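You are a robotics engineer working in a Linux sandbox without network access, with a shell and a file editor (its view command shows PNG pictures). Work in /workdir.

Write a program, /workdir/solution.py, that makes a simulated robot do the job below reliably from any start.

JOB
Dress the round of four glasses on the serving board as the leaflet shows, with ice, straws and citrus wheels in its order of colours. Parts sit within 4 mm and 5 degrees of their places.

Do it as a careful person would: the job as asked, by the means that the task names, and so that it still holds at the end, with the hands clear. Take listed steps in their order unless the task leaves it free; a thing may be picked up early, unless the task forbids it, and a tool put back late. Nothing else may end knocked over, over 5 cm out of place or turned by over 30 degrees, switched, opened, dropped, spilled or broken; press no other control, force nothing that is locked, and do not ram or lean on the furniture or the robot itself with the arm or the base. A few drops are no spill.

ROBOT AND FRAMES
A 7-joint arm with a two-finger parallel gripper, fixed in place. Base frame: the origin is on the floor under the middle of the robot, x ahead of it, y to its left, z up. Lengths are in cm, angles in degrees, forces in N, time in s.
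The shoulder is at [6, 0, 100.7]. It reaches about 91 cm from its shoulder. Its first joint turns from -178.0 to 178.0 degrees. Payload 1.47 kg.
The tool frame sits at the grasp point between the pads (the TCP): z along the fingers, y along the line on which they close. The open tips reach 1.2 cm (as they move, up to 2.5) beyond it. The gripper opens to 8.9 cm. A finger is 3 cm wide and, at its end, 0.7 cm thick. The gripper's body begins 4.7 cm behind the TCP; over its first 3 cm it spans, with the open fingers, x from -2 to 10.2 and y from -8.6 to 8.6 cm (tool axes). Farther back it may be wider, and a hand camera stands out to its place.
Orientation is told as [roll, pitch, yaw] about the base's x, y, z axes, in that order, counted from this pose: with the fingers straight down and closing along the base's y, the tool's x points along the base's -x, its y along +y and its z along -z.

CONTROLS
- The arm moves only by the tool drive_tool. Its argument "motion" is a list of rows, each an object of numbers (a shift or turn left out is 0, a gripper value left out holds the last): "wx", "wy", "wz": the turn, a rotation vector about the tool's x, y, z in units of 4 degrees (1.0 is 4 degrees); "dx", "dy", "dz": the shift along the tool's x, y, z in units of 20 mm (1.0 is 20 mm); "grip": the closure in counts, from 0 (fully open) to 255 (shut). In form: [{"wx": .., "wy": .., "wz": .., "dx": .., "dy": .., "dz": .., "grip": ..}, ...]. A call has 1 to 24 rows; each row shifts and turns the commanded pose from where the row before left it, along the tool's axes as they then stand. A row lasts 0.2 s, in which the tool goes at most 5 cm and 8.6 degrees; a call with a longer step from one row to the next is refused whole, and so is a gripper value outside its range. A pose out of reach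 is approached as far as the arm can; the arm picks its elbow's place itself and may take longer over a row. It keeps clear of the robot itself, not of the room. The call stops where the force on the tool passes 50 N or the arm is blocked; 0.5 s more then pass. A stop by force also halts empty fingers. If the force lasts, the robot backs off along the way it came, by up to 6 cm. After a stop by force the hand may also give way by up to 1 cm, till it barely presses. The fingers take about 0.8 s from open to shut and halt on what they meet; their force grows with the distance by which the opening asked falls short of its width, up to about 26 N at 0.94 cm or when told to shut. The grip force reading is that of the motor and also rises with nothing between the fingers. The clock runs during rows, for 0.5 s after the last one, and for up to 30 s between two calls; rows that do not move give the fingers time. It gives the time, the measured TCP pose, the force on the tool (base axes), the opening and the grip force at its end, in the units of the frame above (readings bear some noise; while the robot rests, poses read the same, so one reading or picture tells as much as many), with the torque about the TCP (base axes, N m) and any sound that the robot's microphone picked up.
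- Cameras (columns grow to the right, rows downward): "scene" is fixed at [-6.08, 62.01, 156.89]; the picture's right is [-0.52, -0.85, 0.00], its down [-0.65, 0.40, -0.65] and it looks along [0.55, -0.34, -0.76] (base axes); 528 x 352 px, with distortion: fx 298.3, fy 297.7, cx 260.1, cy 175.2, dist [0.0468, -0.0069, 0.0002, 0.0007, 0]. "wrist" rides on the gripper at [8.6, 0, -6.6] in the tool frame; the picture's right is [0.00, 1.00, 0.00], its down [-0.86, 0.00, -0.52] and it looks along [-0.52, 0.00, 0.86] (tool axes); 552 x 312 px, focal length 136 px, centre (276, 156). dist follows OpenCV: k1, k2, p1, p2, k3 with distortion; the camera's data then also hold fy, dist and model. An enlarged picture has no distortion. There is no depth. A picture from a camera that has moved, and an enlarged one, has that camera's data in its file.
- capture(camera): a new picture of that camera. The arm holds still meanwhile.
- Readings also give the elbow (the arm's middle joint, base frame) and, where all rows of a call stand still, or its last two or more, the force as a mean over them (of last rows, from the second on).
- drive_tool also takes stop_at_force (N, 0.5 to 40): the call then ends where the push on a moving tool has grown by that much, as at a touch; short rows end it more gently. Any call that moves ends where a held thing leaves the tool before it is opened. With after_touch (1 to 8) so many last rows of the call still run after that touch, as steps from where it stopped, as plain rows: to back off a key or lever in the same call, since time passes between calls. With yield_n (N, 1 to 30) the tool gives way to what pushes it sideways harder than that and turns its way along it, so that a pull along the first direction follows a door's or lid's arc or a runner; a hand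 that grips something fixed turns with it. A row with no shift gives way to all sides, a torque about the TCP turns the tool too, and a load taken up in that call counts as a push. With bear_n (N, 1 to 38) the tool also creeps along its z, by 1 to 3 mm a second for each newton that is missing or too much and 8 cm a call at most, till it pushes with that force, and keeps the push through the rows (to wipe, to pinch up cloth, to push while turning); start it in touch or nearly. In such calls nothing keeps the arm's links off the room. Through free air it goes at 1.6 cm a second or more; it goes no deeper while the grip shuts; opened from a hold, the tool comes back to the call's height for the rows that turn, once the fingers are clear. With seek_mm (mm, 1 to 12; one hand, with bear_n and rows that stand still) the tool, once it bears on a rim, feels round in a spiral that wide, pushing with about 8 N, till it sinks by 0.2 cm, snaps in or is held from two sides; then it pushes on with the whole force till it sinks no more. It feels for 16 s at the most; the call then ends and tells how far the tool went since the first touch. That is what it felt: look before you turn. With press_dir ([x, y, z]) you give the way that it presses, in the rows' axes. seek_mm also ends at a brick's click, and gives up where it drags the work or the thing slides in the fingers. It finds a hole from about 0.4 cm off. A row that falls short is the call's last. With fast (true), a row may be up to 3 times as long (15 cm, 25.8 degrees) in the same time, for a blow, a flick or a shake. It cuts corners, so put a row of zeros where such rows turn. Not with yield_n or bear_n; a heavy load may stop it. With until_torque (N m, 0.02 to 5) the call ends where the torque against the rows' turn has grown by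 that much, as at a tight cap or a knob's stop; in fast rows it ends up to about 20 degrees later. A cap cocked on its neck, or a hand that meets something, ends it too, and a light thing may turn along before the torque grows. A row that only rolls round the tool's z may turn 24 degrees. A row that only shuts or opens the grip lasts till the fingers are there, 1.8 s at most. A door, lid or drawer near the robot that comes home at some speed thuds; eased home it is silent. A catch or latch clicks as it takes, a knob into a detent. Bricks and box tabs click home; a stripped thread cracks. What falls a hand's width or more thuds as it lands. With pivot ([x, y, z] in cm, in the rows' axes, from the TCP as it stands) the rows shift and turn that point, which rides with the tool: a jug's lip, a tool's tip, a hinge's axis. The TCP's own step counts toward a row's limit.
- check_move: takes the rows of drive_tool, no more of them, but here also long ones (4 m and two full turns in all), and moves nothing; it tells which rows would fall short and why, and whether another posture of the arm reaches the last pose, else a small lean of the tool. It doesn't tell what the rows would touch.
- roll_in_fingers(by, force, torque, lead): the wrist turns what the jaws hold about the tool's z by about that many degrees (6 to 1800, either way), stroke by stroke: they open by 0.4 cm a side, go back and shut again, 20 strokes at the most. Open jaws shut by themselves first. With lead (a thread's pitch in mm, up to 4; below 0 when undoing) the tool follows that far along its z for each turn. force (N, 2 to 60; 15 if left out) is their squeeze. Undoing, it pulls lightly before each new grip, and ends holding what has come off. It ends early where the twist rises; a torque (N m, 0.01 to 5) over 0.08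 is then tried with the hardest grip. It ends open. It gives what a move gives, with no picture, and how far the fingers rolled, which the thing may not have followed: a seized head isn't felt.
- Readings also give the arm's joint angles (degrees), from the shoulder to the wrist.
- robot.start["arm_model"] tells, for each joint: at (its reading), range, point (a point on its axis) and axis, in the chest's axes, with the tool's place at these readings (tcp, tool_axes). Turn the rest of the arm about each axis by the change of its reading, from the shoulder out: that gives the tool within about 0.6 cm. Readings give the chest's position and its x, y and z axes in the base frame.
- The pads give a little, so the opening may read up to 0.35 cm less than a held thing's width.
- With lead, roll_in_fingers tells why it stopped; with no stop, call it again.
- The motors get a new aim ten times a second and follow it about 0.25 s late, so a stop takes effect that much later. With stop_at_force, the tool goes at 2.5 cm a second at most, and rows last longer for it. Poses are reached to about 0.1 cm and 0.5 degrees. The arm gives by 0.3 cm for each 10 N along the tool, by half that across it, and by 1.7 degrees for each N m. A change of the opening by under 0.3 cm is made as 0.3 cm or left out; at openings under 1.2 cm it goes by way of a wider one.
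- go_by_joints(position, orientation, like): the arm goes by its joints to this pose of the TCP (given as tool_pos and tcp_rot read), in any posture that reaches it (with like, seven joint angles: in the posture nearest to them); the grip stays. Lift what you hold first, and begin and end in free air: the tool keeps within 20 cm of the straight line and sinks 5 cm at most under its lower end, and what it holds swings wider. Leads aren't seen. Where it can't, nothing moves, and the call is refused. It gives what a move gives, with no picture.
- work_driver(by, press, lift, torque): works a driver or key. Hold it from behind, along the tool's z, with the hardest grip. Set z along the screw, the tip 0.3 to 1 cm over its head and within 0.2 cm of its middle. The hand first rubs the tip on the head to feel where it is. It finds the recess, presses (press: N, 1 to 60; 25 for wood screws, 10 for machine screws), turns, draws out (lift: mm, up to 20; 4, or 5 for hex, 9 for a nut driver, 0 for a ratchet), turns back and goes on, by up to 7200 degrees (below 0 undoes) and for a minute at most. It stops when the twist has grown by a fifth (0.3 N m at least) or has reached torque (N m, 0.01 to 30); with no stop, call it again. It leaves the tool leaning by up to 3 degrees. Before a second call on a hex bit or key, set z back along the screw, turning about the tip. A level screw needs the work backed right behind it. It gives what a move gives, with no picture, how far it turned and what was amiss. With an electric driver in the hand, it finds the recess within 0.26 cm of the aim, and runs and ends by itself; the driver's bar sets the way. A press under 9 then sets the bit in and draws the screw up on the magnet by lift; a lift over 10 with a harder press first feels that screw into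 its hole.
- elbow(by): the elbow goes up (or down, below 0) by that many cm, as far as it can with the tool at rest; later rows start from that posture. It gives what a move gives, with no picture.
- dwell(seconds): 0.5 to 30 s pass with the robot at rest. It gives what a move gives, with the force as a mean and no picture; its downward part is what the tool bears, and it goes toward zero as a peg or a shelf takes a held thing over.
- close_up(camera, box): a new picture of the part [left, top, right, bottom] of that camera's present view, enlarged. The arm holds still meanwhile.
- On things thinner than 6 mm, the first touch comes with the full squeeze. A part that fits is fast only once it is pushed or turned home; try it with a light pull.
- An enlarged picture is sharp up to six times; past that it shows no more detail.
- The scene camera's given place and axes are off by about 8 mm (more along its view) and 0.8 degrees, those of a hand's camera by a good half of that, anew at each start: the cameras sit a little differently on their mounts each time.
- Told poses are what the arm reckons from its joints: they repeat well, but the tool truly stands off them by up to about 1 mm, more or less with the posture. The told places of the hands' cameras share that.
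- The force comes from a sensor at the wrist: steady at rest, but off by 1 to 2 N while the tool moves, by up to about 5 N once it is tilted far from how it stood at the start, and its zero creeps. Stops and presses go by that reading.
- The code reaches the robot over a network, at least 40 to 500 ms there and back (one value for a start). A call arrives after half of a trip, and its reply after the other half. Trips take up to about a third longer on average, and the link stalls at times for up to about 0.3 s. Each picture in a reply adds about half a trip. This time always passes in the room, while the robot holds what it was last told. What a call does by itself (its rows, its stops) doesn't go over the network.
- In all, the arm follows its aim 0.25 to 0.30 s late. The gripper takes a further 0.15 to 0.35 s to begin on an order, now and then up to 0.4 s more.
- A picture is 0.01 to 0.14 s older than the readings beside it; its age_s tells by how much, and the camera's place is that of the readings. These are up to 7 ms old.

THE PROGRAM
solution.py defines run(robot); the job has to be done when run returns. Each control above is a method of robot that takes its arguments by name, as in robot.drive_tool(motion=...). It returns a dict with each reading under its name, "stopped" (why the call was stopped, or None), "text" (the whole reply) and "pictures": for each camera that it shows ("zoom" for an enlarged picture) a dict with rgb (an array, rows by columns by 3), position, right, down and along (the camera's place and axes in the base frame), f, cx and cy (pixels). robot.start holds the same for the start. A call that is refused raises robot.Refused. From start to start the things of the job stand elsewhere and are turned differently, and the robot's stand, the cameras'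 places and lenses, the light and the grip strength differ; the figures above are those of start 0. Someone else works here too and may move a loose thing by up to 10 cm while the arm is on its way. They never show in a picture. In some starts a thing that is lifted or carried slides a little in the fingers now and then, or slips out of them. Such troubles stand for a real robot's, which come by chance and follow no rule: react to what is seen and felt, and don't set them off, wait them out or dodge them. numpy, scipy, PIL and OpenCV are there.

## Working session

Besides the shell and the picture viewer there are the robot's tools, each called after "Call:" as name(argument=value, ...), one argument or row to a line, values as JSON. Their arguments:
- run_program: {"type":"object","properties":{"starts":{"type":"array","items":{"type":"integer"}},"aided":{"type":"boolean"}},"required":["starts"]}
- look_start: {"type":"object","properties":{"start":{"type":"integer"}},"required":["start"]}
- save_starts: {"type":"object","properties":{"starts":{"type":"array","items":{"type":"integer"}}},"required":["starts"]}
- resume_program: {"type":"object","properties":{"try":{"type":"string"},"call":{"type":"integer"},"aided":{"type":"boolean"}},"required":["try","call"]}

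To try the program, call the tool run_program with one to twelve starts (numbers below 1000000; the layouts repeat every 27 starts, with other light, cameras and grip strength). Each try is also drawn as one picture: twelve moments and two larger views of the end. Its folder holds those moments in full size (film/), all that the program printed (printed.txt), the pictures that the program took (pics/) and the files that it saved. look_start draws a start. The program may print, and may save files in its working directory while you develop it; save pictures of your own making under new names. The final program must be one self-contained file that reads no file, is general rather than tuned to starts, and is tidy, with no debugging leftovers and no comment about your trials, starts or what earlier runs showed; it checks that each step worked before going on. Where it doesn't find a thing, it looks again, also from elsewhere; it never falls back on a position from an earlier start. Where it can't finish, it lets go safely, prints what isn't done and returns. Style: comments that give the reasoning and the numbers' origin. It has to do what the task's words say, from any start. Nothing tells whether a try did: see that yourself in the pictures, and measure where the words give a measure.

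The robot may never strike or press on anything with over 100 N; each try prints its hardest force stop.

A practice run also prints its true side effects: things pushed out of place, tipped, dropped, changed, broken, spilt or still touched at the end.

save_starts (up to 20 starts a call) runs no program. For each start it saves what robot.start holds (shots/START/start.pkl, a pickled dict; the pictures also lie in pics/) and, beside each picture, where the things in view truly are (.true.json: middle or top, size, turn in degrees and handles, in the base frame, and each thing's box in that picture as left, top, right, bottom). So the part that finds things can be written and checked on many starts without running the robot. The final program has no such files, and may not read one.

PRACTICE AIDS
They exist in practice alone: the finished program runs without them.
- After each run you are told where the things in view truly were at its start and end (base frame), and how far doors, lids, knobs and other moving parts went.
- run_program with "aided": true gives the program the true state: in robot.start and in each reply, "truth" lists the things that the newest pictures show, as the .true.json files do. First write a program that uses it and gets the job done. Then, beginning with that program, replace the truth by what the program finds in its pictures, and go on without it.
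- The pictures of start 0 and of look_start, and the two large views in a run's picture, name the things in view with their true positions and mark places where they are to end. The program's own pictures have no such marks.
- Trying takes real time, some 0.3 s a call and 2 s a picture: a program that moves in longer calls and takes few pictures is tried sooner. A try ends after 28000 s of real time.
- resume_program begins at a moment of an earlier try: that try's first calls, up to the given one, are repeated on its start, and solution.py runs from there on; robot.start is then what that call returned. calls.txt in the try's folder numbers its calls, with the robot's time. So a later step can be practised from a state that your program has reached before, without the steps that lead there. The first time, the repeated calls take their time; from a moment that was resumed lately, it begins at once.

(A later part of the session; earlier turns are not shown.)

```bash
cd /workdir; cat src/g_arm.py src/h_find.py
```

```text
# ---------------------------------------------------------------------------------------------
# The arm
# ---------------------------------------------------------------------------------------------
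UPPER_ARM, FOREARM = 29.8, 35.1     # shoulder to elbow to wrist, from the arm's model
UPPER_ARM_KINK, FOREARM_KINK = 10.15, 12.75     # between these lines and the links' roll axes
WRIST_OFFSET, HAND_LENGTH = 7.6, 24.7
DOWNWARD = np.diag([-1.0, 1.0, -1.0])       # the tool's axes at roll = pitch = yaw = 0
PICTURE = np.array([552, 312])
TOUCHED = "as much as was asked"    # how a stop at a touch is told
FINGERS_ROW = 182                   # the open fingers show below this row of the wrist picture


# strain: how awkward a posture is, with 1 for about the arm's limit
Posture = namedtuple("Posture", "strain angles wrist elbow")


class Refusal(Trouble):
    """The robot has refused a call, and nothing has moved."""


class Slipped(Trouble):
    """The held part has left the fingers."""


def tool_axes(side, lean):
    """Fingers down, the camera towards the bearing `side`; then the fingers lean out that way."""
    return turn(UP * side) @ turn([0, -lean, 0]) @ np.diag([1.0, -1.0, -1.0])


def between(a, b, step, turning):
    """Poses on the straight way from a to b, `step` cm and `turning` degrees apart at the most."""
    way, twist = b.p - a.p, turn_of(a.R.T @ b.R)
    count = int(max(np.linalg.norm(way) / step, np.linalg.norm(twist) / turning)) + 1
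    return [Pose(a.p + t * way, a.R @ turn(t * twist)) for t in np.arange(1, count + 1) / count]


def stacked(poses):
    return np.array([pose.p for pose in poses]), np.array([pose.R for pose in poses])


def dot(a, b):
    return (a * b).sum(-1, keepdims=True)


def corner_angle(a, b, opposite):
    """A triangle's angle between the sides a and b, in radians."""
    return np.arccos(np.clip((a ** 2 + b ** 2 - opposite ** 2) / (2 * a * b), -1, 1))


def over(value, easy, limit):
    """0 up to the easy value, 1 at the limit."""
    return np.maximum((value - easy) / (limit - easy), 0) ** 2


class Arm:
    """Moves the hand through the room, and takes pictures with it."""

    def __init__(self, robot, room):
        self.robot, self.room = robot, room
        start = robot.start
        self.shoulder = np.add(start["chest position"], start["arm_model"]["point"][1])
        self.note(start)
        self.modelled = self.pose.shifted(-np.array(start["chest position"]))
        whole = View(start["pictures"]["wrist"])
        self.lens, self.focal = self.pose.inverse() @ whole.told, whole.f
        self.mount = np.zeros(6)        # the camera's error, once calibrated
        self.reach = UPPER_ARM + FOREARM    # of the wrist; less is assumed after falling short
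        self.attempt = 0                # each further attempt at a step looks from other places
        self.held, self.grasp = None, None      # the part in the fingers; its pose in the tool's frame

    def note(self, reply):
        axes = Rotation.from_euler("xyz", reply["tcp_rot"], degrees=True).as_matrix()
        self.pose = Pose(reply["tool_pos"], axes @ DOWNWARD)
        self.width, self.squeeze = reply["grip_width"], reply["grasp_force"]
        self.force, self.torque = np.array(reply["contact_force"]), np.array(reply["ft_torque"])
        self.angles = np.array(reply["joint angles"])

    def call(self, control, **arguments):
        """Use one of the robot's controls, and keep up with its readings."""
        try:
            reply = getattr(self.robot, control)(**arguments)
        except self.robot.Refused as refusal:
            raise Refusal(f"{control} was refused: {refusal}") from None
        if "tool_pos" in reply:
            self.note(reply)
        stopped = reply.get("stopped") or ""
        if self.held and ("left the tool" in stopped or self.width < 0.2):
            raise Slipped(f"the {self.held} slipped out of the fingers")
        if stopped and TOUCHED not in stopped:
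            raise Trouble(f"the arm was stopped: {stopped}")
        return reply

    def outward(self, point):
        return float(bearing(point - self.shoulder))

    # ----- judging poses -----
    def posture(self, poses):
        """The plain posture for each pose: the elbow upright over the line from shoulder to wrist."""
        p, R = stacked(poses)
        z = R[:, :, 2]
        flange = p - HAND_LENGTH * z - self.shoulder
        forearm = unit(flange * [1, 1, 0])
        # The wrist sits beside the tool's axis, on the forearm's side; a few rounds settle where.
        for _ in range(12):
            offset = unit(forearm - dot(forearm, z) * z)
            wrist = flange - WRIST_OFFSET * offset
            out, span = unit(wrist * [1, 1, 0]), np.linalg.norm(wrist, axis=1, keepdims=True)
            rise = np.arcsin(wrist[:, 2:] / span)
            at_wrist = corner_angle(span, FOREARM, UPPER_ARM)
            dip = rise - at_wrist - np.radians(FOREARM_KINK)
            forearm = unit(forearm + 2 * (np.cos(dip) * out + np.sin(dip) * UP))
        elbow = wrist - FOREARM * (np.cos(rise - at_wrist) * out + np.sin(rise - at_wrist) * UP)
        side, hinge = np.cross(UP, out), np.cross(forearm, z)
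        angles = np.degrees(np.hstack([
            np.arctan2(out[:, 1:2], out[:, :1]),
            np.arctan2(dot(elbow, out), elbow[:, 2:]) - np.radians(UPPER_ARM_KINK),
            0 * span,
            np.pi - corner_angle(UPPER_ARM, FOREARM, span) + np.radians(UPPER_ARM_KINK + FOREARM_KINK),
            np.arctan2(dot(np.cross(side, hinge), forearm), dot(side, hinge)),
            np.arccos(np.clip(dot(forearm, z), -1, 1)),
            np.arctan2(dot(np.cross(offset, R[:, :, 0]), z), dot(offset, R[:, :, 0]))]))
        roll, bend, twist = np.abs(angles[:, 4:5]), angles[:, 5:6], np.abs(angles[:, 6:])
        # Limits: the arm stretched or folded, the wrist straight or wound up, the elbow at the mast.
        # A straight wrist does little harm while the hand stays in the arm's plane.
        short = self.reach - span
        strain = (over(-short, -5.9, -1.4) + over(-short, -1.2, -0.6) + over(-span, -34, -25)
                  + over(-bend, -35, -18) * np.interp(roll, [15, 45], [0.4, 1]) + over(bend, 135, 160)
                  + over(roll, 55, 90) + over(twist, 125, 165)
                  + over(-dot(wrist, out), -20, -12) + over(-dot(elbow, out), 12, 22))
        return Posture(strain[:, 0], angles, wrist + self.shoulder, elbow + self.shoulder)

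    def tool_at(self, angles):
        """The tool's pose at these joint angles."""
        model, pose = self.robot.start["arm_model"], Pose(self.robot.start["chest position"])
        for point, axis, change in zip(model["point"], model["axis"], angles - model["at"]):
            axes = turn(np.multiply(axis, change))
            pose = pose @ Pose(point - axes @ point, axes)
        return pose @ self.modelled

    def judge(self, poses, width, without=(), margin=1.5, headroom=None, laden=False):
        """A cost for each pose, from posture and nearness to things; up to about 1 it will do."""
        strain, _, wrist, elbow = self.posture(poses)
        balls = [BODY_BALLS, finger_balls(width, -1), finger_balls(width, 1)]
        if laden and self.held:
            part = self.held.balls()
            balls.append(np.c_[self.grasp(part[:, :3]), part[:, 3]])
        balls = np.vstack(balls)
        p, R = stacked(poses)
        forearm = wrist[:, None] + np.linspace(0, 0.6, 4)[:, None] * (elbow - wrist)[:, None]
        centres = np.hstack([forearm, p[:, None] + balls[:, :3] @ R.transpose(0, 2, 1)])
        radii = np.r_[[6.0] * 4, balls[:, 3]]
        heights = centres[..., 2] - radii - self.room.table
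        cost = strain + over(-self.room.gap(centres, radii, without), -margin, -0.2)
        # Low things (tray, tins, the garnish stand) aren't mapped, so only fingers come near the table.
        cost += over(-heights[:, :4 + len(BODY_BALLS)].min(1), -6, -2.5)
        if headroom:
            cost += over(-heights.min(1), -headroom - 0.5, -headroom)
        return cost

    # ----- moving -----
    def rows(self, poses):
        """Rows that lead from the present pose through the given ones."""
        rows = []
        for here, there in zip([self.pose] + poses, poses):
            step = here.inverse() @ there
            values = np.r_[step.p / 2, turn_of(step.R) / 4]
            rows.append(dict(zip(("dx", "dy", "dz", "wx", "wy", "wz"), map(float, values))))
        return rows

    def drive(self, poses, touch=None):
        """Go through the poses.  With `touch` (N), stop at a touch, and tell whether there was one."""
        options = {"stop_at_force": touch} if touch else {}
        for first in range(0, len(poses), 24):
            if self.call("drive_tool", motion=self.rows(poses[first:first + 24]), **options)["stopped"]:
                return True
        return False

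    def slide(self, goal, touch=None, step=3.0, turning=6.0):
        """Go straight to the goal, in rows of `step` cm and `turning` degrees at the most."""
        touched = self.drive(between(self.pose, goal, step, turning), touch)
        if not touched and not self.is_at(goal):
            self.reach = max(self.reach - 0.3, UPPER_ARM + FOREARM - 1.5)
            raise Trouble("the arm fell short of its goal")
        return touched

    def is_at(self, goal):
        return (np.linalg.norm(goal.p - self.pose.p) < 0.6
                and np.linalg.norm(turn_of(self.pose.R.T @ goal.R)) < 2.5)

    def twist(self, pose):
        """By how much the camera's side of the hand is turned away from outwards."""
        return wrap(bearing((swing(pose.axis, -UP) @ pose.R)[:, 0]) - self.outward(pose.p))

    def corner(self, pose, height):
        """The pose raised to that height, and drawn in or out if the arm doesn't reach it there."""
        if height <= pose.p[2]:
            return pose
        pulls = np.array([0, -3, 3, -6, 6, -10, 10, -15, -20])
        options = [pose.lifted_to(height).shifted(pull * heading(self.outward(pose.p))) for pull in pulls]
        return options[np.argmin(np.maximum(self.posture(options).strain, 0.4) + 0.02 * np.abs(pulls))]

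    def route(self, goal):
        """The best way to the goal: straight up, across by the joints, and straight down."""
        ends = max(self.judge([self.pose, goal], self.width, margin=2.5, laden=True).max(), 0.3)
        headroom = self.room.headroom if apart(self.pose.p, goal.p) > 5 else None
        routes = []
        for rise in np.arange(0, 44, 2.0):
            height = min(self.pose.p[2], goal.p[2]) + rise
            first, last = self.corner(self.pose, height), self.corner(goal, height)
            now, begin, end = self.posture([self.pose, first, last]).angles
            begin = self.angles + wrap(begin - now)
            count = int(np.abs(end - begin).max() / 4) + 2
            across = [self.tool_at(angles) for angles in np.linspace(begin, end, count)] + [last]
            upright_legs = between(self.pose, first, 2.0, 6.0) + between(last, goal, 2.0, 6.0)
            worst = max(self.judge(across, self.width, margin=2.5, headroom=headroom, laden=True).max(),
                        self.judge(upright_legs, self.width, margin=2.5, laden=True).max())
            routes.append((max(worst, ends) + 0.01 * rise, first, across, end))
            if worst <= ends:
                break
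        cost, first, across, angles = min(routes, key=lambda entry: entry[0])
        if cost > ends + 2:
            raise Trouble("there is no clear way for the hand")
        return first, across, angles

    def travel(self, goal):
        """Go to a pose in free air.

        The way across goes by the joints, since long rows would let the elbow drift far sideways.
        """
        first, across, angles = self.route(goal)
        if first is not self.pose:
            self.slide(first, step=4.0)
        last = across[-1]
        orientation = Rotation.from_matrix(last.R @ DOWNWARD).as_euler("xyz", degrees=True)
        try:
            self.call("go_by_joints", position=last.p.tolist(), orientation=orientation.tolist(),
                      like=angles.tolist())
        except Refusal:
            for pose in across:
                self.slide(pose, step=4.0)
        if np.linalg.norm(goal.p - self.pose.p) > 0.2:
            self.slide(goal, step=4.0)

    def grip(self, width):
        counts = int(np.clip(round(255 * (1 - width / OPEN)), 0, 255))
        self.call("drive_tool", motion=[{"grip": counts}])

    # ----- looking -----
    def aim(self, tools, point, radius):
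        """Where a ball shows in the whole wrist picture from these poses, and its radius in pixels."""
        p, R = stacked(tools)
        local = self.lens.inverse()(np.einsum("ni,nij->nj", point - p, R))
        depth = np.maximum(local[:, 2], 1.0)
        return local[:, :2] / depth[:, None] * self.focal + PICTURE / 2, radius * self.focal / depth

    def picture(self, points, radius):
        """An enlarged picture, from where the hand is, that shows balls round the points."""
        aims = [self.aim([self.pose], point, radius) for point in np.atleast_2d(points)]
        low = np.min([pixel[0] - size for pixel, size in aims], 0)
        high = np.max([pixel[0] + size for pixel, size in aims], 0)
        # The box keeps the picture's shape (23 by 13), and enlarges it six times at the most.
        centre = (low + high) / 2
        box = np.array([23, 13]) * int(np.clip(np.ceil(((high - low) / [23, 13]).max()), 4, 24))
        corner = np.clip(np.round(centre - box / 2), 0, PICTURE - box).astype(int)
        reply = self.call("close_up", camera="wrist", box=[int(v) for v in (*corner, *(corner + box))])
        view = View(reply["pictures"]["zoom"], self.mount)
        view.fingers = finger_mask(view, self.pose, self.width)
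        return view

    def look(self, point, radius, camera, facing=None):
        """Picture the ball round the point with the camera as near to that place as the arm allows."""
        out = self.outward(camera)
        facing = self.outward(point) if facing is None else facing
        axes = [(0.3 * (twist / 45) ** 2, tool_axes(facing + twist, lean))
                for twist in (0, -20, 20, -45, 45, -70, 70) for lean in range(-15, 70, 8)]
        places = [(abs(pull) / 12 + rise / 12, camera + pull * heading(out) + rise * UP)
                  for pull in (0, -3, -6, -10, -15, -20, -26, 4, 8, 13, 19) for rise in (0, 3, 7, 12)]
        costs, tools = zip(*[(a + b, Pose(place - R @ self.lens.p, R)) for a, R in axes for b, place in places])
        pixel, size = self.aim(tools, point, radius)
        # The ball is to show near the picture's middle, above the fingers.
        cut = np.maximum(pixel[:, 1] + size - FINGERS_ROW, 0) + np.maximum(size - pixel[:, 1], 0)
        costs = (np.array(costs) + 2 * self.posture(tools).strain + (cut / 15) ** 2
                 + (((pixel - [276, 130]) / [300, 150]) ** 2).sum(1))
        best = np.argsort(costs)[:300]
        judged = self.judge([tools[i] for i in best], self.width, margin=3.0,
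                            headroom=self.room.headroom, laden=True)
        self.travel(tools[best[np.argmin(costs[best] + 2 * judged)]])
        return self.picture(point, radius)

    def look_twice(self, point, radius, height, aside, back=0.0):
        """Two pictures from left and right, which tell how far away a thing is."""
        out = self.outward(point) + 40 * np.sin(2.4 * self.attempt)
        cameras = [at_height(point + side * aside * heading(out + 90) - back * heading(out), height)
                   for side in (-1, 1)]
        cameras.sort(key=lambda camera: apart(camera, self.pose.p))
        return [self.look(point, radius, camera) for camera in cameras]


# ---------------------------------------------------------------------------------------------
# Finding the things
# ---------------------------------------------------------------------------------------------
# Scores above which a spotted part is surely one, and below which it surely is none.
SURE = {"glass": 0.21, "ice": 0.58, "straw": 0.5, "wheel": 0.45}
HOPELESS = {"glass": 0.1, "ice": 0.35, "straw": 0.3, "wheel": 0.25}
STAND_STRAW_TOP, STAND_WHEEL = 19.8, 4.4    # heights over the table in the garnish stand
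PARTS = ([("glass", None), ("ice", None)] + [("straw", colour) for colour in STRAW_INKS]
         + [("wheel", colour) for colour in WHEEL_INKS if colour])


class Hopeless(Trouble):
    """A part has been looked for all over the table, in vain."""


def is_sure(thing):
    return thing.score > SURE[thing.kind]


def number(kind, colour):
    """How many such parts there are."""
    return 4 if kind in ("glass", "ice") and colour is None else 1


def refit(views, thing, spread, reach):
    """Fit a thing anew; `spread` has three shifts and three turns.  Returns pose and support."""
    if thing.kind == "glass":
        pose, support = fit_glass(views, thing.pose, spread[:5], reach)
    elif thing.kind == "ice":
        pose, support = fit_ice(views, thing.pose, spread, reach)
    elif thing.kind == "straw":
        pose, support = fit_straw(views, thing.pose, thing.colour, spread[:5], reach)
    else:
        pose, support = fit_wheel(views, thing.pose, thing.colour, [*spread[:4], spread[5]], reach)
    return pose, mean_support(support)


class Finder:
    """Fills the room with the board, the leaflet and the loose parts, and measures them."""

    def __init__(self, arm):
        self.arm, self.room = arm, arm.room
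        self.board = None
        self.leads = {part: [] for part in PARTS}   # what may be a part, besides those in the room
        self.mistakes = []      # what was taken for a part, but wasn't there on a closer look
        self.sweeps = 0

    def sweep(self, middle, span=65):
        """Overlapping pictures of all that is in reach; each sweep looks from other places."""
        arm, table, views = self.arm, self.room.table, []
        shift = (0.0, 0.5, 0.25)[self.sweeps % 3]
        self.sweeps += 1
        for camera_r, point_r, step, way in (58, 70, 19, 1), (35, 38, 30, -1):
            for angle in np.arange(-span + shift * step, span + 1, step)[::way]:
                out = heading(middle + angle)
                views.append(arm.look(at_height(arm.shoulder + point_r * out, table + 8), 21,
                                      at_height(arm.shoulder + camera_r * out, table + 47)))
        return views

    def find_board(self):
        """Find the board, calibrate the camera on it, and see which side has the brass plate."""
        arm, top = self.arm, TABLE_GUESS + BOARD[2]
        everywhere = around(arm.shoulder, 85)
        score, board = spot_board([View(arm.robot.start["pictures"]["scene"])], everywhere, top)
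        # The arm starts with its camera turned inwards and its last joint near the limit.
        out = arm.outward(board.p if score > 0.4 else arm.pose.p)
        arm.slide(arm.pose.lifted_to(top + 36))
        arm.travel(Pose(at_height(arm.shoulder + 42 * heading(out), top + 36), tool_axes(out, 0)))
        if score <= 0.4:
            scene = View(arm.call("capture", camera="scene")["pictures"]["scene"])
            score, board = spot_board([scene], everywhere, top)
        if score <= 0.4:
            score, board = spot_board(self.sweep(0, 130), everywhere, top)
        if score <= 0.4:
            raise Trouble("the serving board was not found")
        if board.R[:, 1] @ (board.p - arm.shoulder) < 0:
            board = upright(board.p, board.yaw + 180)
        for _ in range(3):
            # Seen with the hand turned in different ways, the board tells the camera's error from its own.
            views = [arm.look(board.p, 15, board([x, y, 36]), board.yaw + 90 + twist)
                     for x, y, twist in ((-22, -6, -60), (-12, -2, -75), (0, -16, 0), (0, 0, 0), (0, 13, 0),
                                         (12, -2, 75), (22, -6, 60))]
            board = respot_board(views, board)
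            board, mount, support = fit_board(views, board, arm.mount, (20, 14, 10, 7, 4, 2, 2))
            if mean_support(support) > 0.55 and np.nanmin(support) > 0.3:
                break
        else:
            raise Trouble("the serving board could not be measured")
        arm.mount = mount
        for view in views:
            view.camera = view.told.nudged(arm.mount)
        self.room.table = board.p[2] - BOARD[2]
        self.ahead = board      # the board's frame with y away from the robot
        self.table_top = Area(board, (-62, 55), (-42, 42))
        sides = [board, upright(board.p, board.yaw + 180)]
        for attempt in range(3):
            contrasts = [plate_contrast(views, side) for side in sides]
            if max(contrasts) > max(0.05, 2 * min(contrasts)):
                break
            views = [arm.look(side([0, -BOARD[1] / 2, -1]), 7, side([6 * attempt - 6, -20, 36])) for side in sides]
        self.board = self.room.add("board", sides[int(np.argmax(contrasts))])

    def board_stands(self, view):
        """Whether this picture shows the board where it is known to be."""
        pose, _, support = fit_board([view], self.board.pose, reaches=(8, 4, 2, 2))
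        return mean_support(support) > 0.28 and apart(pose.p, self.board.pose.p) < 0.4

    def follow_board(self):
        """Measure the board anew, in case someone has moved it, and with it all that it carries."""
        old = self.board.pose
        views = self.arm.look_twice(old.p, 24, self.room.table + 48, 10)
        pose, support = best_fit(fit_board(views, guess)[::2] for guess in (old, respot_board(views, old)))
        if mean_support(support) > 0.25 and apart(pose.p, old.p) > 0.25:
            for thing in self.room.things:
                if thing.served or thing is self.board:
                    thing.pose = pose @ old.inverse() @ thing.pose

    def survey(self):
        """Look over the table for the first time: the leaflet, and all the parts."""
        views, leaflet = [], None
        for _ in range(3):
            views += self.sweep(self.arm.outward(self.ahead.p) + 8)
            if leaflet is None:
                score, page = find_leaflet(views, Area(self.ahead, (-45, 45), (5, 50)), self.room.table)
                leaflet = self.room.add("leaflet", page) if score > 0.45 else None
            self.take_stock(views, self.table_top, PARTS)
            if leaflet and all(sum(map(is_sure, self.room.loose(*part))) == number(*part) for part in PARTS):
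                break
        if leaflet is None:
            raise Trouble("the leaflet was not found")
        self.room.headroom = GLASS_H + MAT + 2
        return leaflet

    def read(self, leaflet):
        """The colours of straws and wheels, in the leaflet's order."""
        readings, panel = [], leaflet.pose([-2, 9, 0])
        for aside, up in (0, 22), (8, 26), (-8, 26):
            camera = panel + leaflet.pose.R[:, 0] * aside + 14 * leaflet.pose.axis * [1, 1, 0] + up * UP
            view = self.arm.look(panel, 6, camera)
            readings.append(read_leaflet(view, leaflet.pose))
            if readings[-1][0] < 35:
                break
        else:
            print("The leaflet's colours were hard to tell; going by the clearest picture.")
        return min(readings, key=lambda reading: reading[0])[1:]

    def take_stock(self, views, area, parts):
        """Spot these parts in the area, and put the likeliest into the room."""
        table = self.room.table
        for kind, colour in parts:
            if kind == "glass":
                found = spot_glasses(views, area, table)
            elif kind == "ice":
                found = spot_ice(views, area, table)
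            elif kind == "straw":
                found = [spot_straw(views, area, colour, table + STAND_STRAW_TOP)]
            else:
                found = [spot_wheel(views, area, colour, table + STAND_WHEEL)]
            leads = [lead for lead in self.room.loose(kind, colour) + self.leads[kind, colour]
                     if is_sure(lead) or not area.holds(lead.middle)]
            self.restock(kind, colour, leads + [Thing(kind, pose, colour, score) for score, pose in found
                                                if score > HOPELESS[kind]])

    def restock(self, kind, colour, leads):
        """Take the best leads for true, until the room has as many such parts as there must be."""
        room, self.leads[kind, colour] = self.room, []
        room.things = [thing for thing in room.things if thing not in room.loose(kind, colour)]
        for lead in sorted(leads, key=lambda lead: -lead.score):
            # What misled before gets one more chance, if it now looks right.
            misled = sum(old.kind == kind and apart(old.middle, lead.middle) < 2 for old in self.mistakes)
            if misled > is_sure(lead) or not self.has_room(lead):
                continue
            known = sum((thing.kind, thing.colour) == (kind, colour) for thing in room.things)
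            (room.things if known < number(kind, colour) else self.leads[kind, colour]).append(lead)

    def has_room(self, lead):
        """No two things share a place, and only what has fallen can be on the board."""
        if lead.lying:
            return all(thing.distance(lead.middle) > 0 for thing in self.room.things)
        return self.board.distance(at_height(lead.middle, self.room.table + 1)) > 0 and all(
            thing.distance(lead.middle) > 1 and apart(thing.middle, lead.middle) > 2.5
            for thing in self.room.things)

    def locate(self, kind, colour):
        """A loose part of this kind, freshly measured.  One that is gone is looked for round about."""
        arm, swept = self.arm, 0
        for _ in range(10):
            known = self.room.loose(kind, colour)
            if not known and swept == 2:
                break
            if not known or (not any(map(is_sure, known)) and not swept):
                swept += 1
                self.take_stock(self.sweep(arm.outward(self.ahead.p) + 8), self.table_top, [(kind, colour)])
                continue
            thing = min(known, key=lambda thing: (not is_sure(thing), thing.lying,
                                                  apart(thing.middle, arm.shoulder)))
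            if self.measure(thing):
                return thing
            self.mistakes.append(thing)
            self.search_round(thing)
        raise Hopeless(f"no {Thing(kind, Pose(UP), colour)} was found")

    def search_round(self, thing):
        """Look for a part that isn't where it was: moved by up to 10 cm, or fallen and rolled farther."""
        views = self.arm.look_twice(thing.middle, 19, self.room.table + 44, 10)
        thing.score = 0.0
        self.take_stock(views, around(thing.middle, 19), [(thing.kind, thing.colour)])

    def measure(self, thing):
        """Measure a loose part from close by.  Tells whether it is there."""
        arm, table = self.arm, self.room.table
        if thing.kind == "glass":
            views = arm.look_twice(thing.pose.p, 5.5, table + 33, 7, 2)
            pose, support = refit(views, thing, [3, 3, 1, 15, 15, 0], 24)
            # A glass stands upright, or leans by 7 degrees or more with its foot on the mat's edge.
            if pose.tilt < 4:
                pose = upright(pose.p)
        elif thing.kind == "ice":
            views = arm.look_twice(thing.middle if thing.lying else thing.pose.p, 6 if thing.lying else 4.5,
                                   table + 31, 6, 3)
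            spread = [0.3, 1, 1, 15, 0.1, 0.1] if thing.lying else [1, 1, 0.3, 0.1, 0.1, 15]
            guesses = [thing.pose.nudged([0, 0, 0, 0, 0, angle]) for angle in (0, -30, 30)]
            pose, support = best_fit(verify_ice(views, guess, spread, 12)
                                     for guess in guesses[:1 if thing.lying else 3])
            support = mean_support(support)
        elif thing.kind == "straw":
            views = arm.look_twice(thing.pose([0, 0, -3]), 6, table + 39, 7, 7)
            pose, support = refit(views, thing, [1, 1, 0.5, 2, 2, 0], 14)
        else:
            views = arm.look_twice(thing.pose.p, 4.5, table + 30, 5, 2)
            pose, support = refit(views, thing, [1, 1, 0.2, 1, 0, 15], 12)
        if support > 0.5:
            thing.pose, thing.score = pose, 1.0
        return support > 0.5
```

```bash
cd /workdir; cat src/i_hand.py; 
```

```text
# ---------------------------------------------------------------------------------------------
# Taking hold of parts
# ---------------------------------------------------------------------------------------------
# width: of the part; opening, release: of the fingers as they come and go; tender: it bears only a
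# light grip; depth: how far the pads reach over the part; lift: what frees it from its seat; lean:
# that of the fingers at which the camera best sees the part.
Grip = namedtuple("Grip", "width opening release tender depth lift lean")
GRIPS = {
    "glass": Grip(5.5, 8.0, 7.0, False, 4.8, 4.0, 25),
    "ice": Grip(2.8, 4.8, 4.2, False, 1.1, 4.0, 5),
    "straw": Grip(0.7, 2.6, 1.4, True, 2.6, 7.0, 15),
    "wheel": Grip(0.7, 2.6, 1.5, True, 1.7, 4.5, 10),
}
IDLE = 0.45     # the grip force reads under this with nothing between fingers that are still apart


def pad_points(width):
    """Points of a pad's face, 3 by 2.2 cm, in the tool's middle plane."""
    x, z = np.meshgrid(np.linspace(-1.5, 1.5, 13), fingertip(width) - np.linspace(0, 2.2, 12))
    return np.stack([x, 0 * x, z], -1).reshape(-1, 3)


def bite(thing, lean):
    """The tool's pose in the part's frame, such that the pads lie centrally over its upper end."""
    grip, axes = GRIPS[thing.kind], tool_axes(0, lean)
    pad = pad_points(grip.width) @ axes.T
    # A leaning pad touches with a corner only, and has to reach farther for the same hold.
    depth = grip.depth + 0.5 * abs(np.sin(np.radians(2 * lean))) * (thing.kind == "ice")
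    edge = pad[:, 2].min() + depth
    top = thing.centre[2] + thing.half[2]
    return Pose(UP * top - at_height(pad[pad[:, 2] < edge].mean(0), edge), axes)


def way_out(thing):
    """The direction in which a part comes free."""
    return thing.pose.axis if thing.kind == "straw" and not thing.lying else UP


def hovering(thing, tool, gap):
    """Where the fingers are `gap` over a part.  Leaning far, they come from behind, which saves reach."""
    up = UP if thing.lying else thing.pose.axis
    behind = (tool.axis @ up) * up - tool.axis
    way = up + behind * np.interp(angle_between(-tool.axis, up), [35, 55], [0, 1]) * (not thing.lying)
    return tool.shifted(way * (GRIPS[thing.kind].depth + 2 * thing.lying + gap))


def equivalents(thing):
    """The part's frame, turned in all ways that leave the part the same; fingers close along y."""
    pose = thing.pose
    step = {"ice": 90, "wheel": 180}.get(thing.kind, 15)
    frames = [pose.nudged([0, 0, 0, 0, 0, angle]) for angle in range(0, 360, step)]
    if not thing.lying:
        return frames
    if thing.kind != "glass":
        frames += [frame.nudged([0, 0, 2 * thing.centre[2], 180, 0, 0]) for frame in frames]
    return [frame for frame in frames if abs(frame.R[2, 1]) < 0.14]


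class Hand:
    """Picks parts up, and keeps track of how they sit in the fingers."""

    def __init__(self, arm):
        self.arm, self.room = arm, arm.room
        self.origin = None      # where the held part was taken from, and how it was lifted out

    def put_costs(self, kind, goals, hold):
        """How hard it is to bring a part to each of the goals, which are pairs (cost, pose)."""
        tools = [goal @ hold for _, goal in goals]
        above = self.arm.posture([tool.shifted(UP * (14 if kind == "straw" else 4)) for tool in tools]).strain
        there = self.arm.judge(tools, GRIPS[kind].release)
        return np.array([cost for cost, _ in goals]) + np.maximum(there, above)

    def choose(self, thing, goals):
        """The part's frame and the tool's pose for the grasp that best suits both ends of the way."""
        grip, frames, options = GRIPS[thing.kind], equivalents(thing), []
        pad = pad_points(grip.width)
        ground = thing.middle[2] - thing.half[0] if thing.lying else self.room.table
        for lean in range(-60, 90, 5) if thing.lying else range(-25, 70, 5):
            hold = bite(thing, lean)
            tools = [frame @ hold for frame in frames]
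            tools = [tool.shifted(UP * max(0, ground + 0.35 - tool(pad)[:, 2].min())) for tool in tools]
            lifted = [tool.shifted(way_out(thing) * grip.lift) for tool in tools]
            before = [hovering(thing, tool, 1) for tool in tools]
            costs = np.max([self.arm.judge(poses, grip.opening, [thing]) for poses in (tools, lifted, before)], 0)
            costs += [0.1 * (self.arm.twist(tool) / 90) ** 2 for tool in tools]
            best = int(np.argmin(costs))
            liking = 0 if thing.lying else ((lean - grip.lean) / 60) ** 2
            options.append((costs[best] + self.put_costs(thing.kind, goals, hold).min() + liking,
                            frames[best], tools[best]))
        cost, frame, tool = min(options, key=lambda option: option[0])
        if cost > 6:
            raise Trouble(f"there is no room to take hold of the {thing}")
        return frame, tool

    def pick(self, thing, goals, lift=None):
        arm, grip = self.arm, GRIPS[thing.kind]
        thing.pose, tool = self.choose(thing, goals)
        hold = thing.pose.inverse() @ tool
        arm.grip(grip.opening)
        arm.travel(hovering(thing, tool, 3))
        # A last look: the part may have been moved meanwhile, and this view is the grasp's own.
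        view = arm.picture(thing.pose.p, 6 if thing.kind == "ice" else thing.half[0] + 1.5)
        spread = [0.02, 0.5, 0.5, 3, 0.02, 0.02] if thing.lying else [0.5, 0.5, 0.02, 0.02, 0.02, 3]
        if thing.kind == "straw":
            spread[3] = 1.0
        pose, support = refit([view], thing, spread, 0.7 * view.pixels_per_cm(thing.pose.p))
        if support < 0.4 or apart(pose.p, thing.pose.p) > 0.7:
            raise Trouble(f"the {thing} is no longer where it was measured")
        thing.pose = pose
        tool = pose @ hold
        arm.slide(hovering(thing, tool, 1))
        if arm.slide(tool, touch=4, step=0.4) and np.linalg.norm(arm.pose.p - tool.p) > 0.3:
            for side in -1, 1:
                self.room.add("bump", arm.pose @ Pose([0, side * (arm.width / 2 + 0.35), fingertip(arm.width)]))
            raise Trouble(f"the fingers met something on their way to the {thing}")
        self.close(grip)
        if arm.squeeze < 2 * IDLE or abs(arm.width - grip.width + 0.1) > 0.45:
            raise Trouble(f"the fingers closed to {arm.width:.1f} cm, and not on the {thing}")
        # The pads have brought the part to their middle plane.
        grasp = arm.pose.inverse() @ pose
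        arm.held, arm.grasp = thing, Pose(grasp.p * [1, 0, 1], grasp.R)
        self.origin = self.held_pose(), way_out(thing) * (lift or grip.lift)
        self.room.things.remove(thing)
        arm.slide(arm.pose.shifted(self.origin[1]), step=0.8)

    def close(self, grip):
        """Close the fingers on a part.

        Straws and fruit dent from 7 N on, and the jaws press with 20 N once they are asked for 1 mm
        less than is between them.  Asked for 0.7 mm less, they come to rest with anything from 0 to
        3 N, so they close anew until the hold is firm enough.
        """
        arm = self.arm
        arm.grip(grip.width - 0.07 if grip.tender else 0.0)
        for enough in [1.6] * 8 + [1.0] * 4:
            if arm.squeeze >= enough:
                break
            arm.grip(grip.opening)
            arm.grip(grip.width - 0.07)

    def held_pose(self):
        return self.arm.pose @ self.arm.grasp

    def tool_for(self, goal):
        return goal @ self.arm.grasp.inverse()

    def carry(self, goals, height):
        """Bring the held part to `height` over the handiest of the goals, which is returned."""
        costs = self.put_costs(self.arm.held.kind, goals, self.arm.grasp.inverse())
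        goal = goals[int(np.argmin(costs))][1]
        self.arm.travel(self.tool_for(goal).shifted(UP * height))
        return goal

    def regard(self):
        """Measure the part in the fingers, where it may have slid or swivelled between the pads."""
        arm, thing, pose = self.arm, self.arm.held, self.held_pose()
        length = {"ice": ICE_H, "straw": STRAW_H}.get(thing.kind, 0.0)
        view = arm.picture(pose([[0, 0, 0], [0, 0, -length - SLIDE]]), 3.2 if length == 0 else 2.2)

        if thing.kind == "glass":
            pose, support = best_fit(fit_glass([view], pose.shifted(-UP * slid), [0.5, 0.2, 0.5, 0.3, 5], 16)
                                     for slid in np.arange(0, SLIDE + 0.1, 0.5))
        elif thing.kind == "ice":
            pose, support = fit_ice([view], pose, [0.01, 0.03, 0.3, 0.2, 3, 0.2], 12, whole=True)
        elif thing.kind == "straw":
            pose = pose.shifted(-pose.axis * straw_slide(view, pose))
            pose, support = fit_straw([view], pose, thing.colour, [0.05, 0.05, 0.01, 1, 3], 30, (3.0, STRAW_H))
        else:
            # The wheel is seen edge on, with only its front edge clear; that can tell a slide, no more.
            found, support = fit_wheel([view], pose, thing.colour, [0.01, 0.1, 1, 0.3, 0.3], 25)
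            pose = found if pose.p[2] - found.p[2] > 0.4 else pose
        if mean_support(support) < 0.3:
            raise (Slipped if arm.squeeze < IDLE else Trouble)(f"the {thing} can't be seen in the fingers")
        arm.grasp = arm.pose.inverse() @ pose

    def meets(self, goal):
        """Bring the held part to the goal, and tell whether it meets something on the way.

        In a light grip the part slides before the push suffices for a stop; but at rest the force
        reads to 0.3 N, which shows even that.
        """
        before = self.arm.force[2]
        return self.arm.slide(self.tool_for(goal), touch=3.5, step=0.4) or self.arm.force[2] - before > 1.2

    def lower(self, goal, clear, beyond, force=2.0):
        """Lower the held part, feeling for a touch from `clear` cm over the goal to `beyond` under it.

        Returns how far over the goal it came to rest.  The last stretch is slow, as a stop takes
        effect a quarter of a second late; before that, the force reads up to 2 N wrong.
        """
        arm, tool = self.arm, self.tool_for(goal)
        arm.slide(tool.shifted(UP * clear))
        if not arm.slide(tool.shifted(UP * 0.5), touch=max(force, 3.5), step=0.3):
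            arm.slide(tool.shifted(-UP * beyond), touch=force, step=0.1)
        return arm.pose.p[2] - tool.p[2]

    def release(self):
        """Let go, and draw the fingers off upwards."""
        arm, thing = self.arm, self.arm.held
        grip, thing.pose = GRIPS[thing.kind], self.held_pose()
        arm.held = None
        self.room.things.append(thing)
        arm.grip(grip.release)
        arm.slide(arm.pose.shifted(UP * (grip.depth + 2.5)), step=1.0)

    def lose(self):
        """Note that the held part has slipped out: back into its seat, or else straight down."""
        thing, (origin, lift) = self.arm.held, self.origin
        thing.pose = self.held_pose()
        fall = thing.middle - origin(thing.centre)
        if np.linalg.norm(np.cross(fall, unit(lift))) < 1:
            thing.pose = origin
        else:
            thing.pose = thing.pose.shifted(-UP * fall[2])
        self.arm.held = None
        self.room.things.append(thing)
        return thing

    def put_back(self):
        """If a part is still held, set it down where it was taken from."""
        if not self.arm.held:
            return
        origin, lift = self.origin
        try:
            self.arm.travel(self.tool_for(origin).shifted(lift + UP * SLIDE))
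            self.arm.slide(self.tool_for(origin).shifted(lift), touch=3.5, step=0.3)
            self.arm.slide(self.tool_for(origin), touch=3.5, step=0.3)
            self.release()
        except Slipped:
            self.lose()
```

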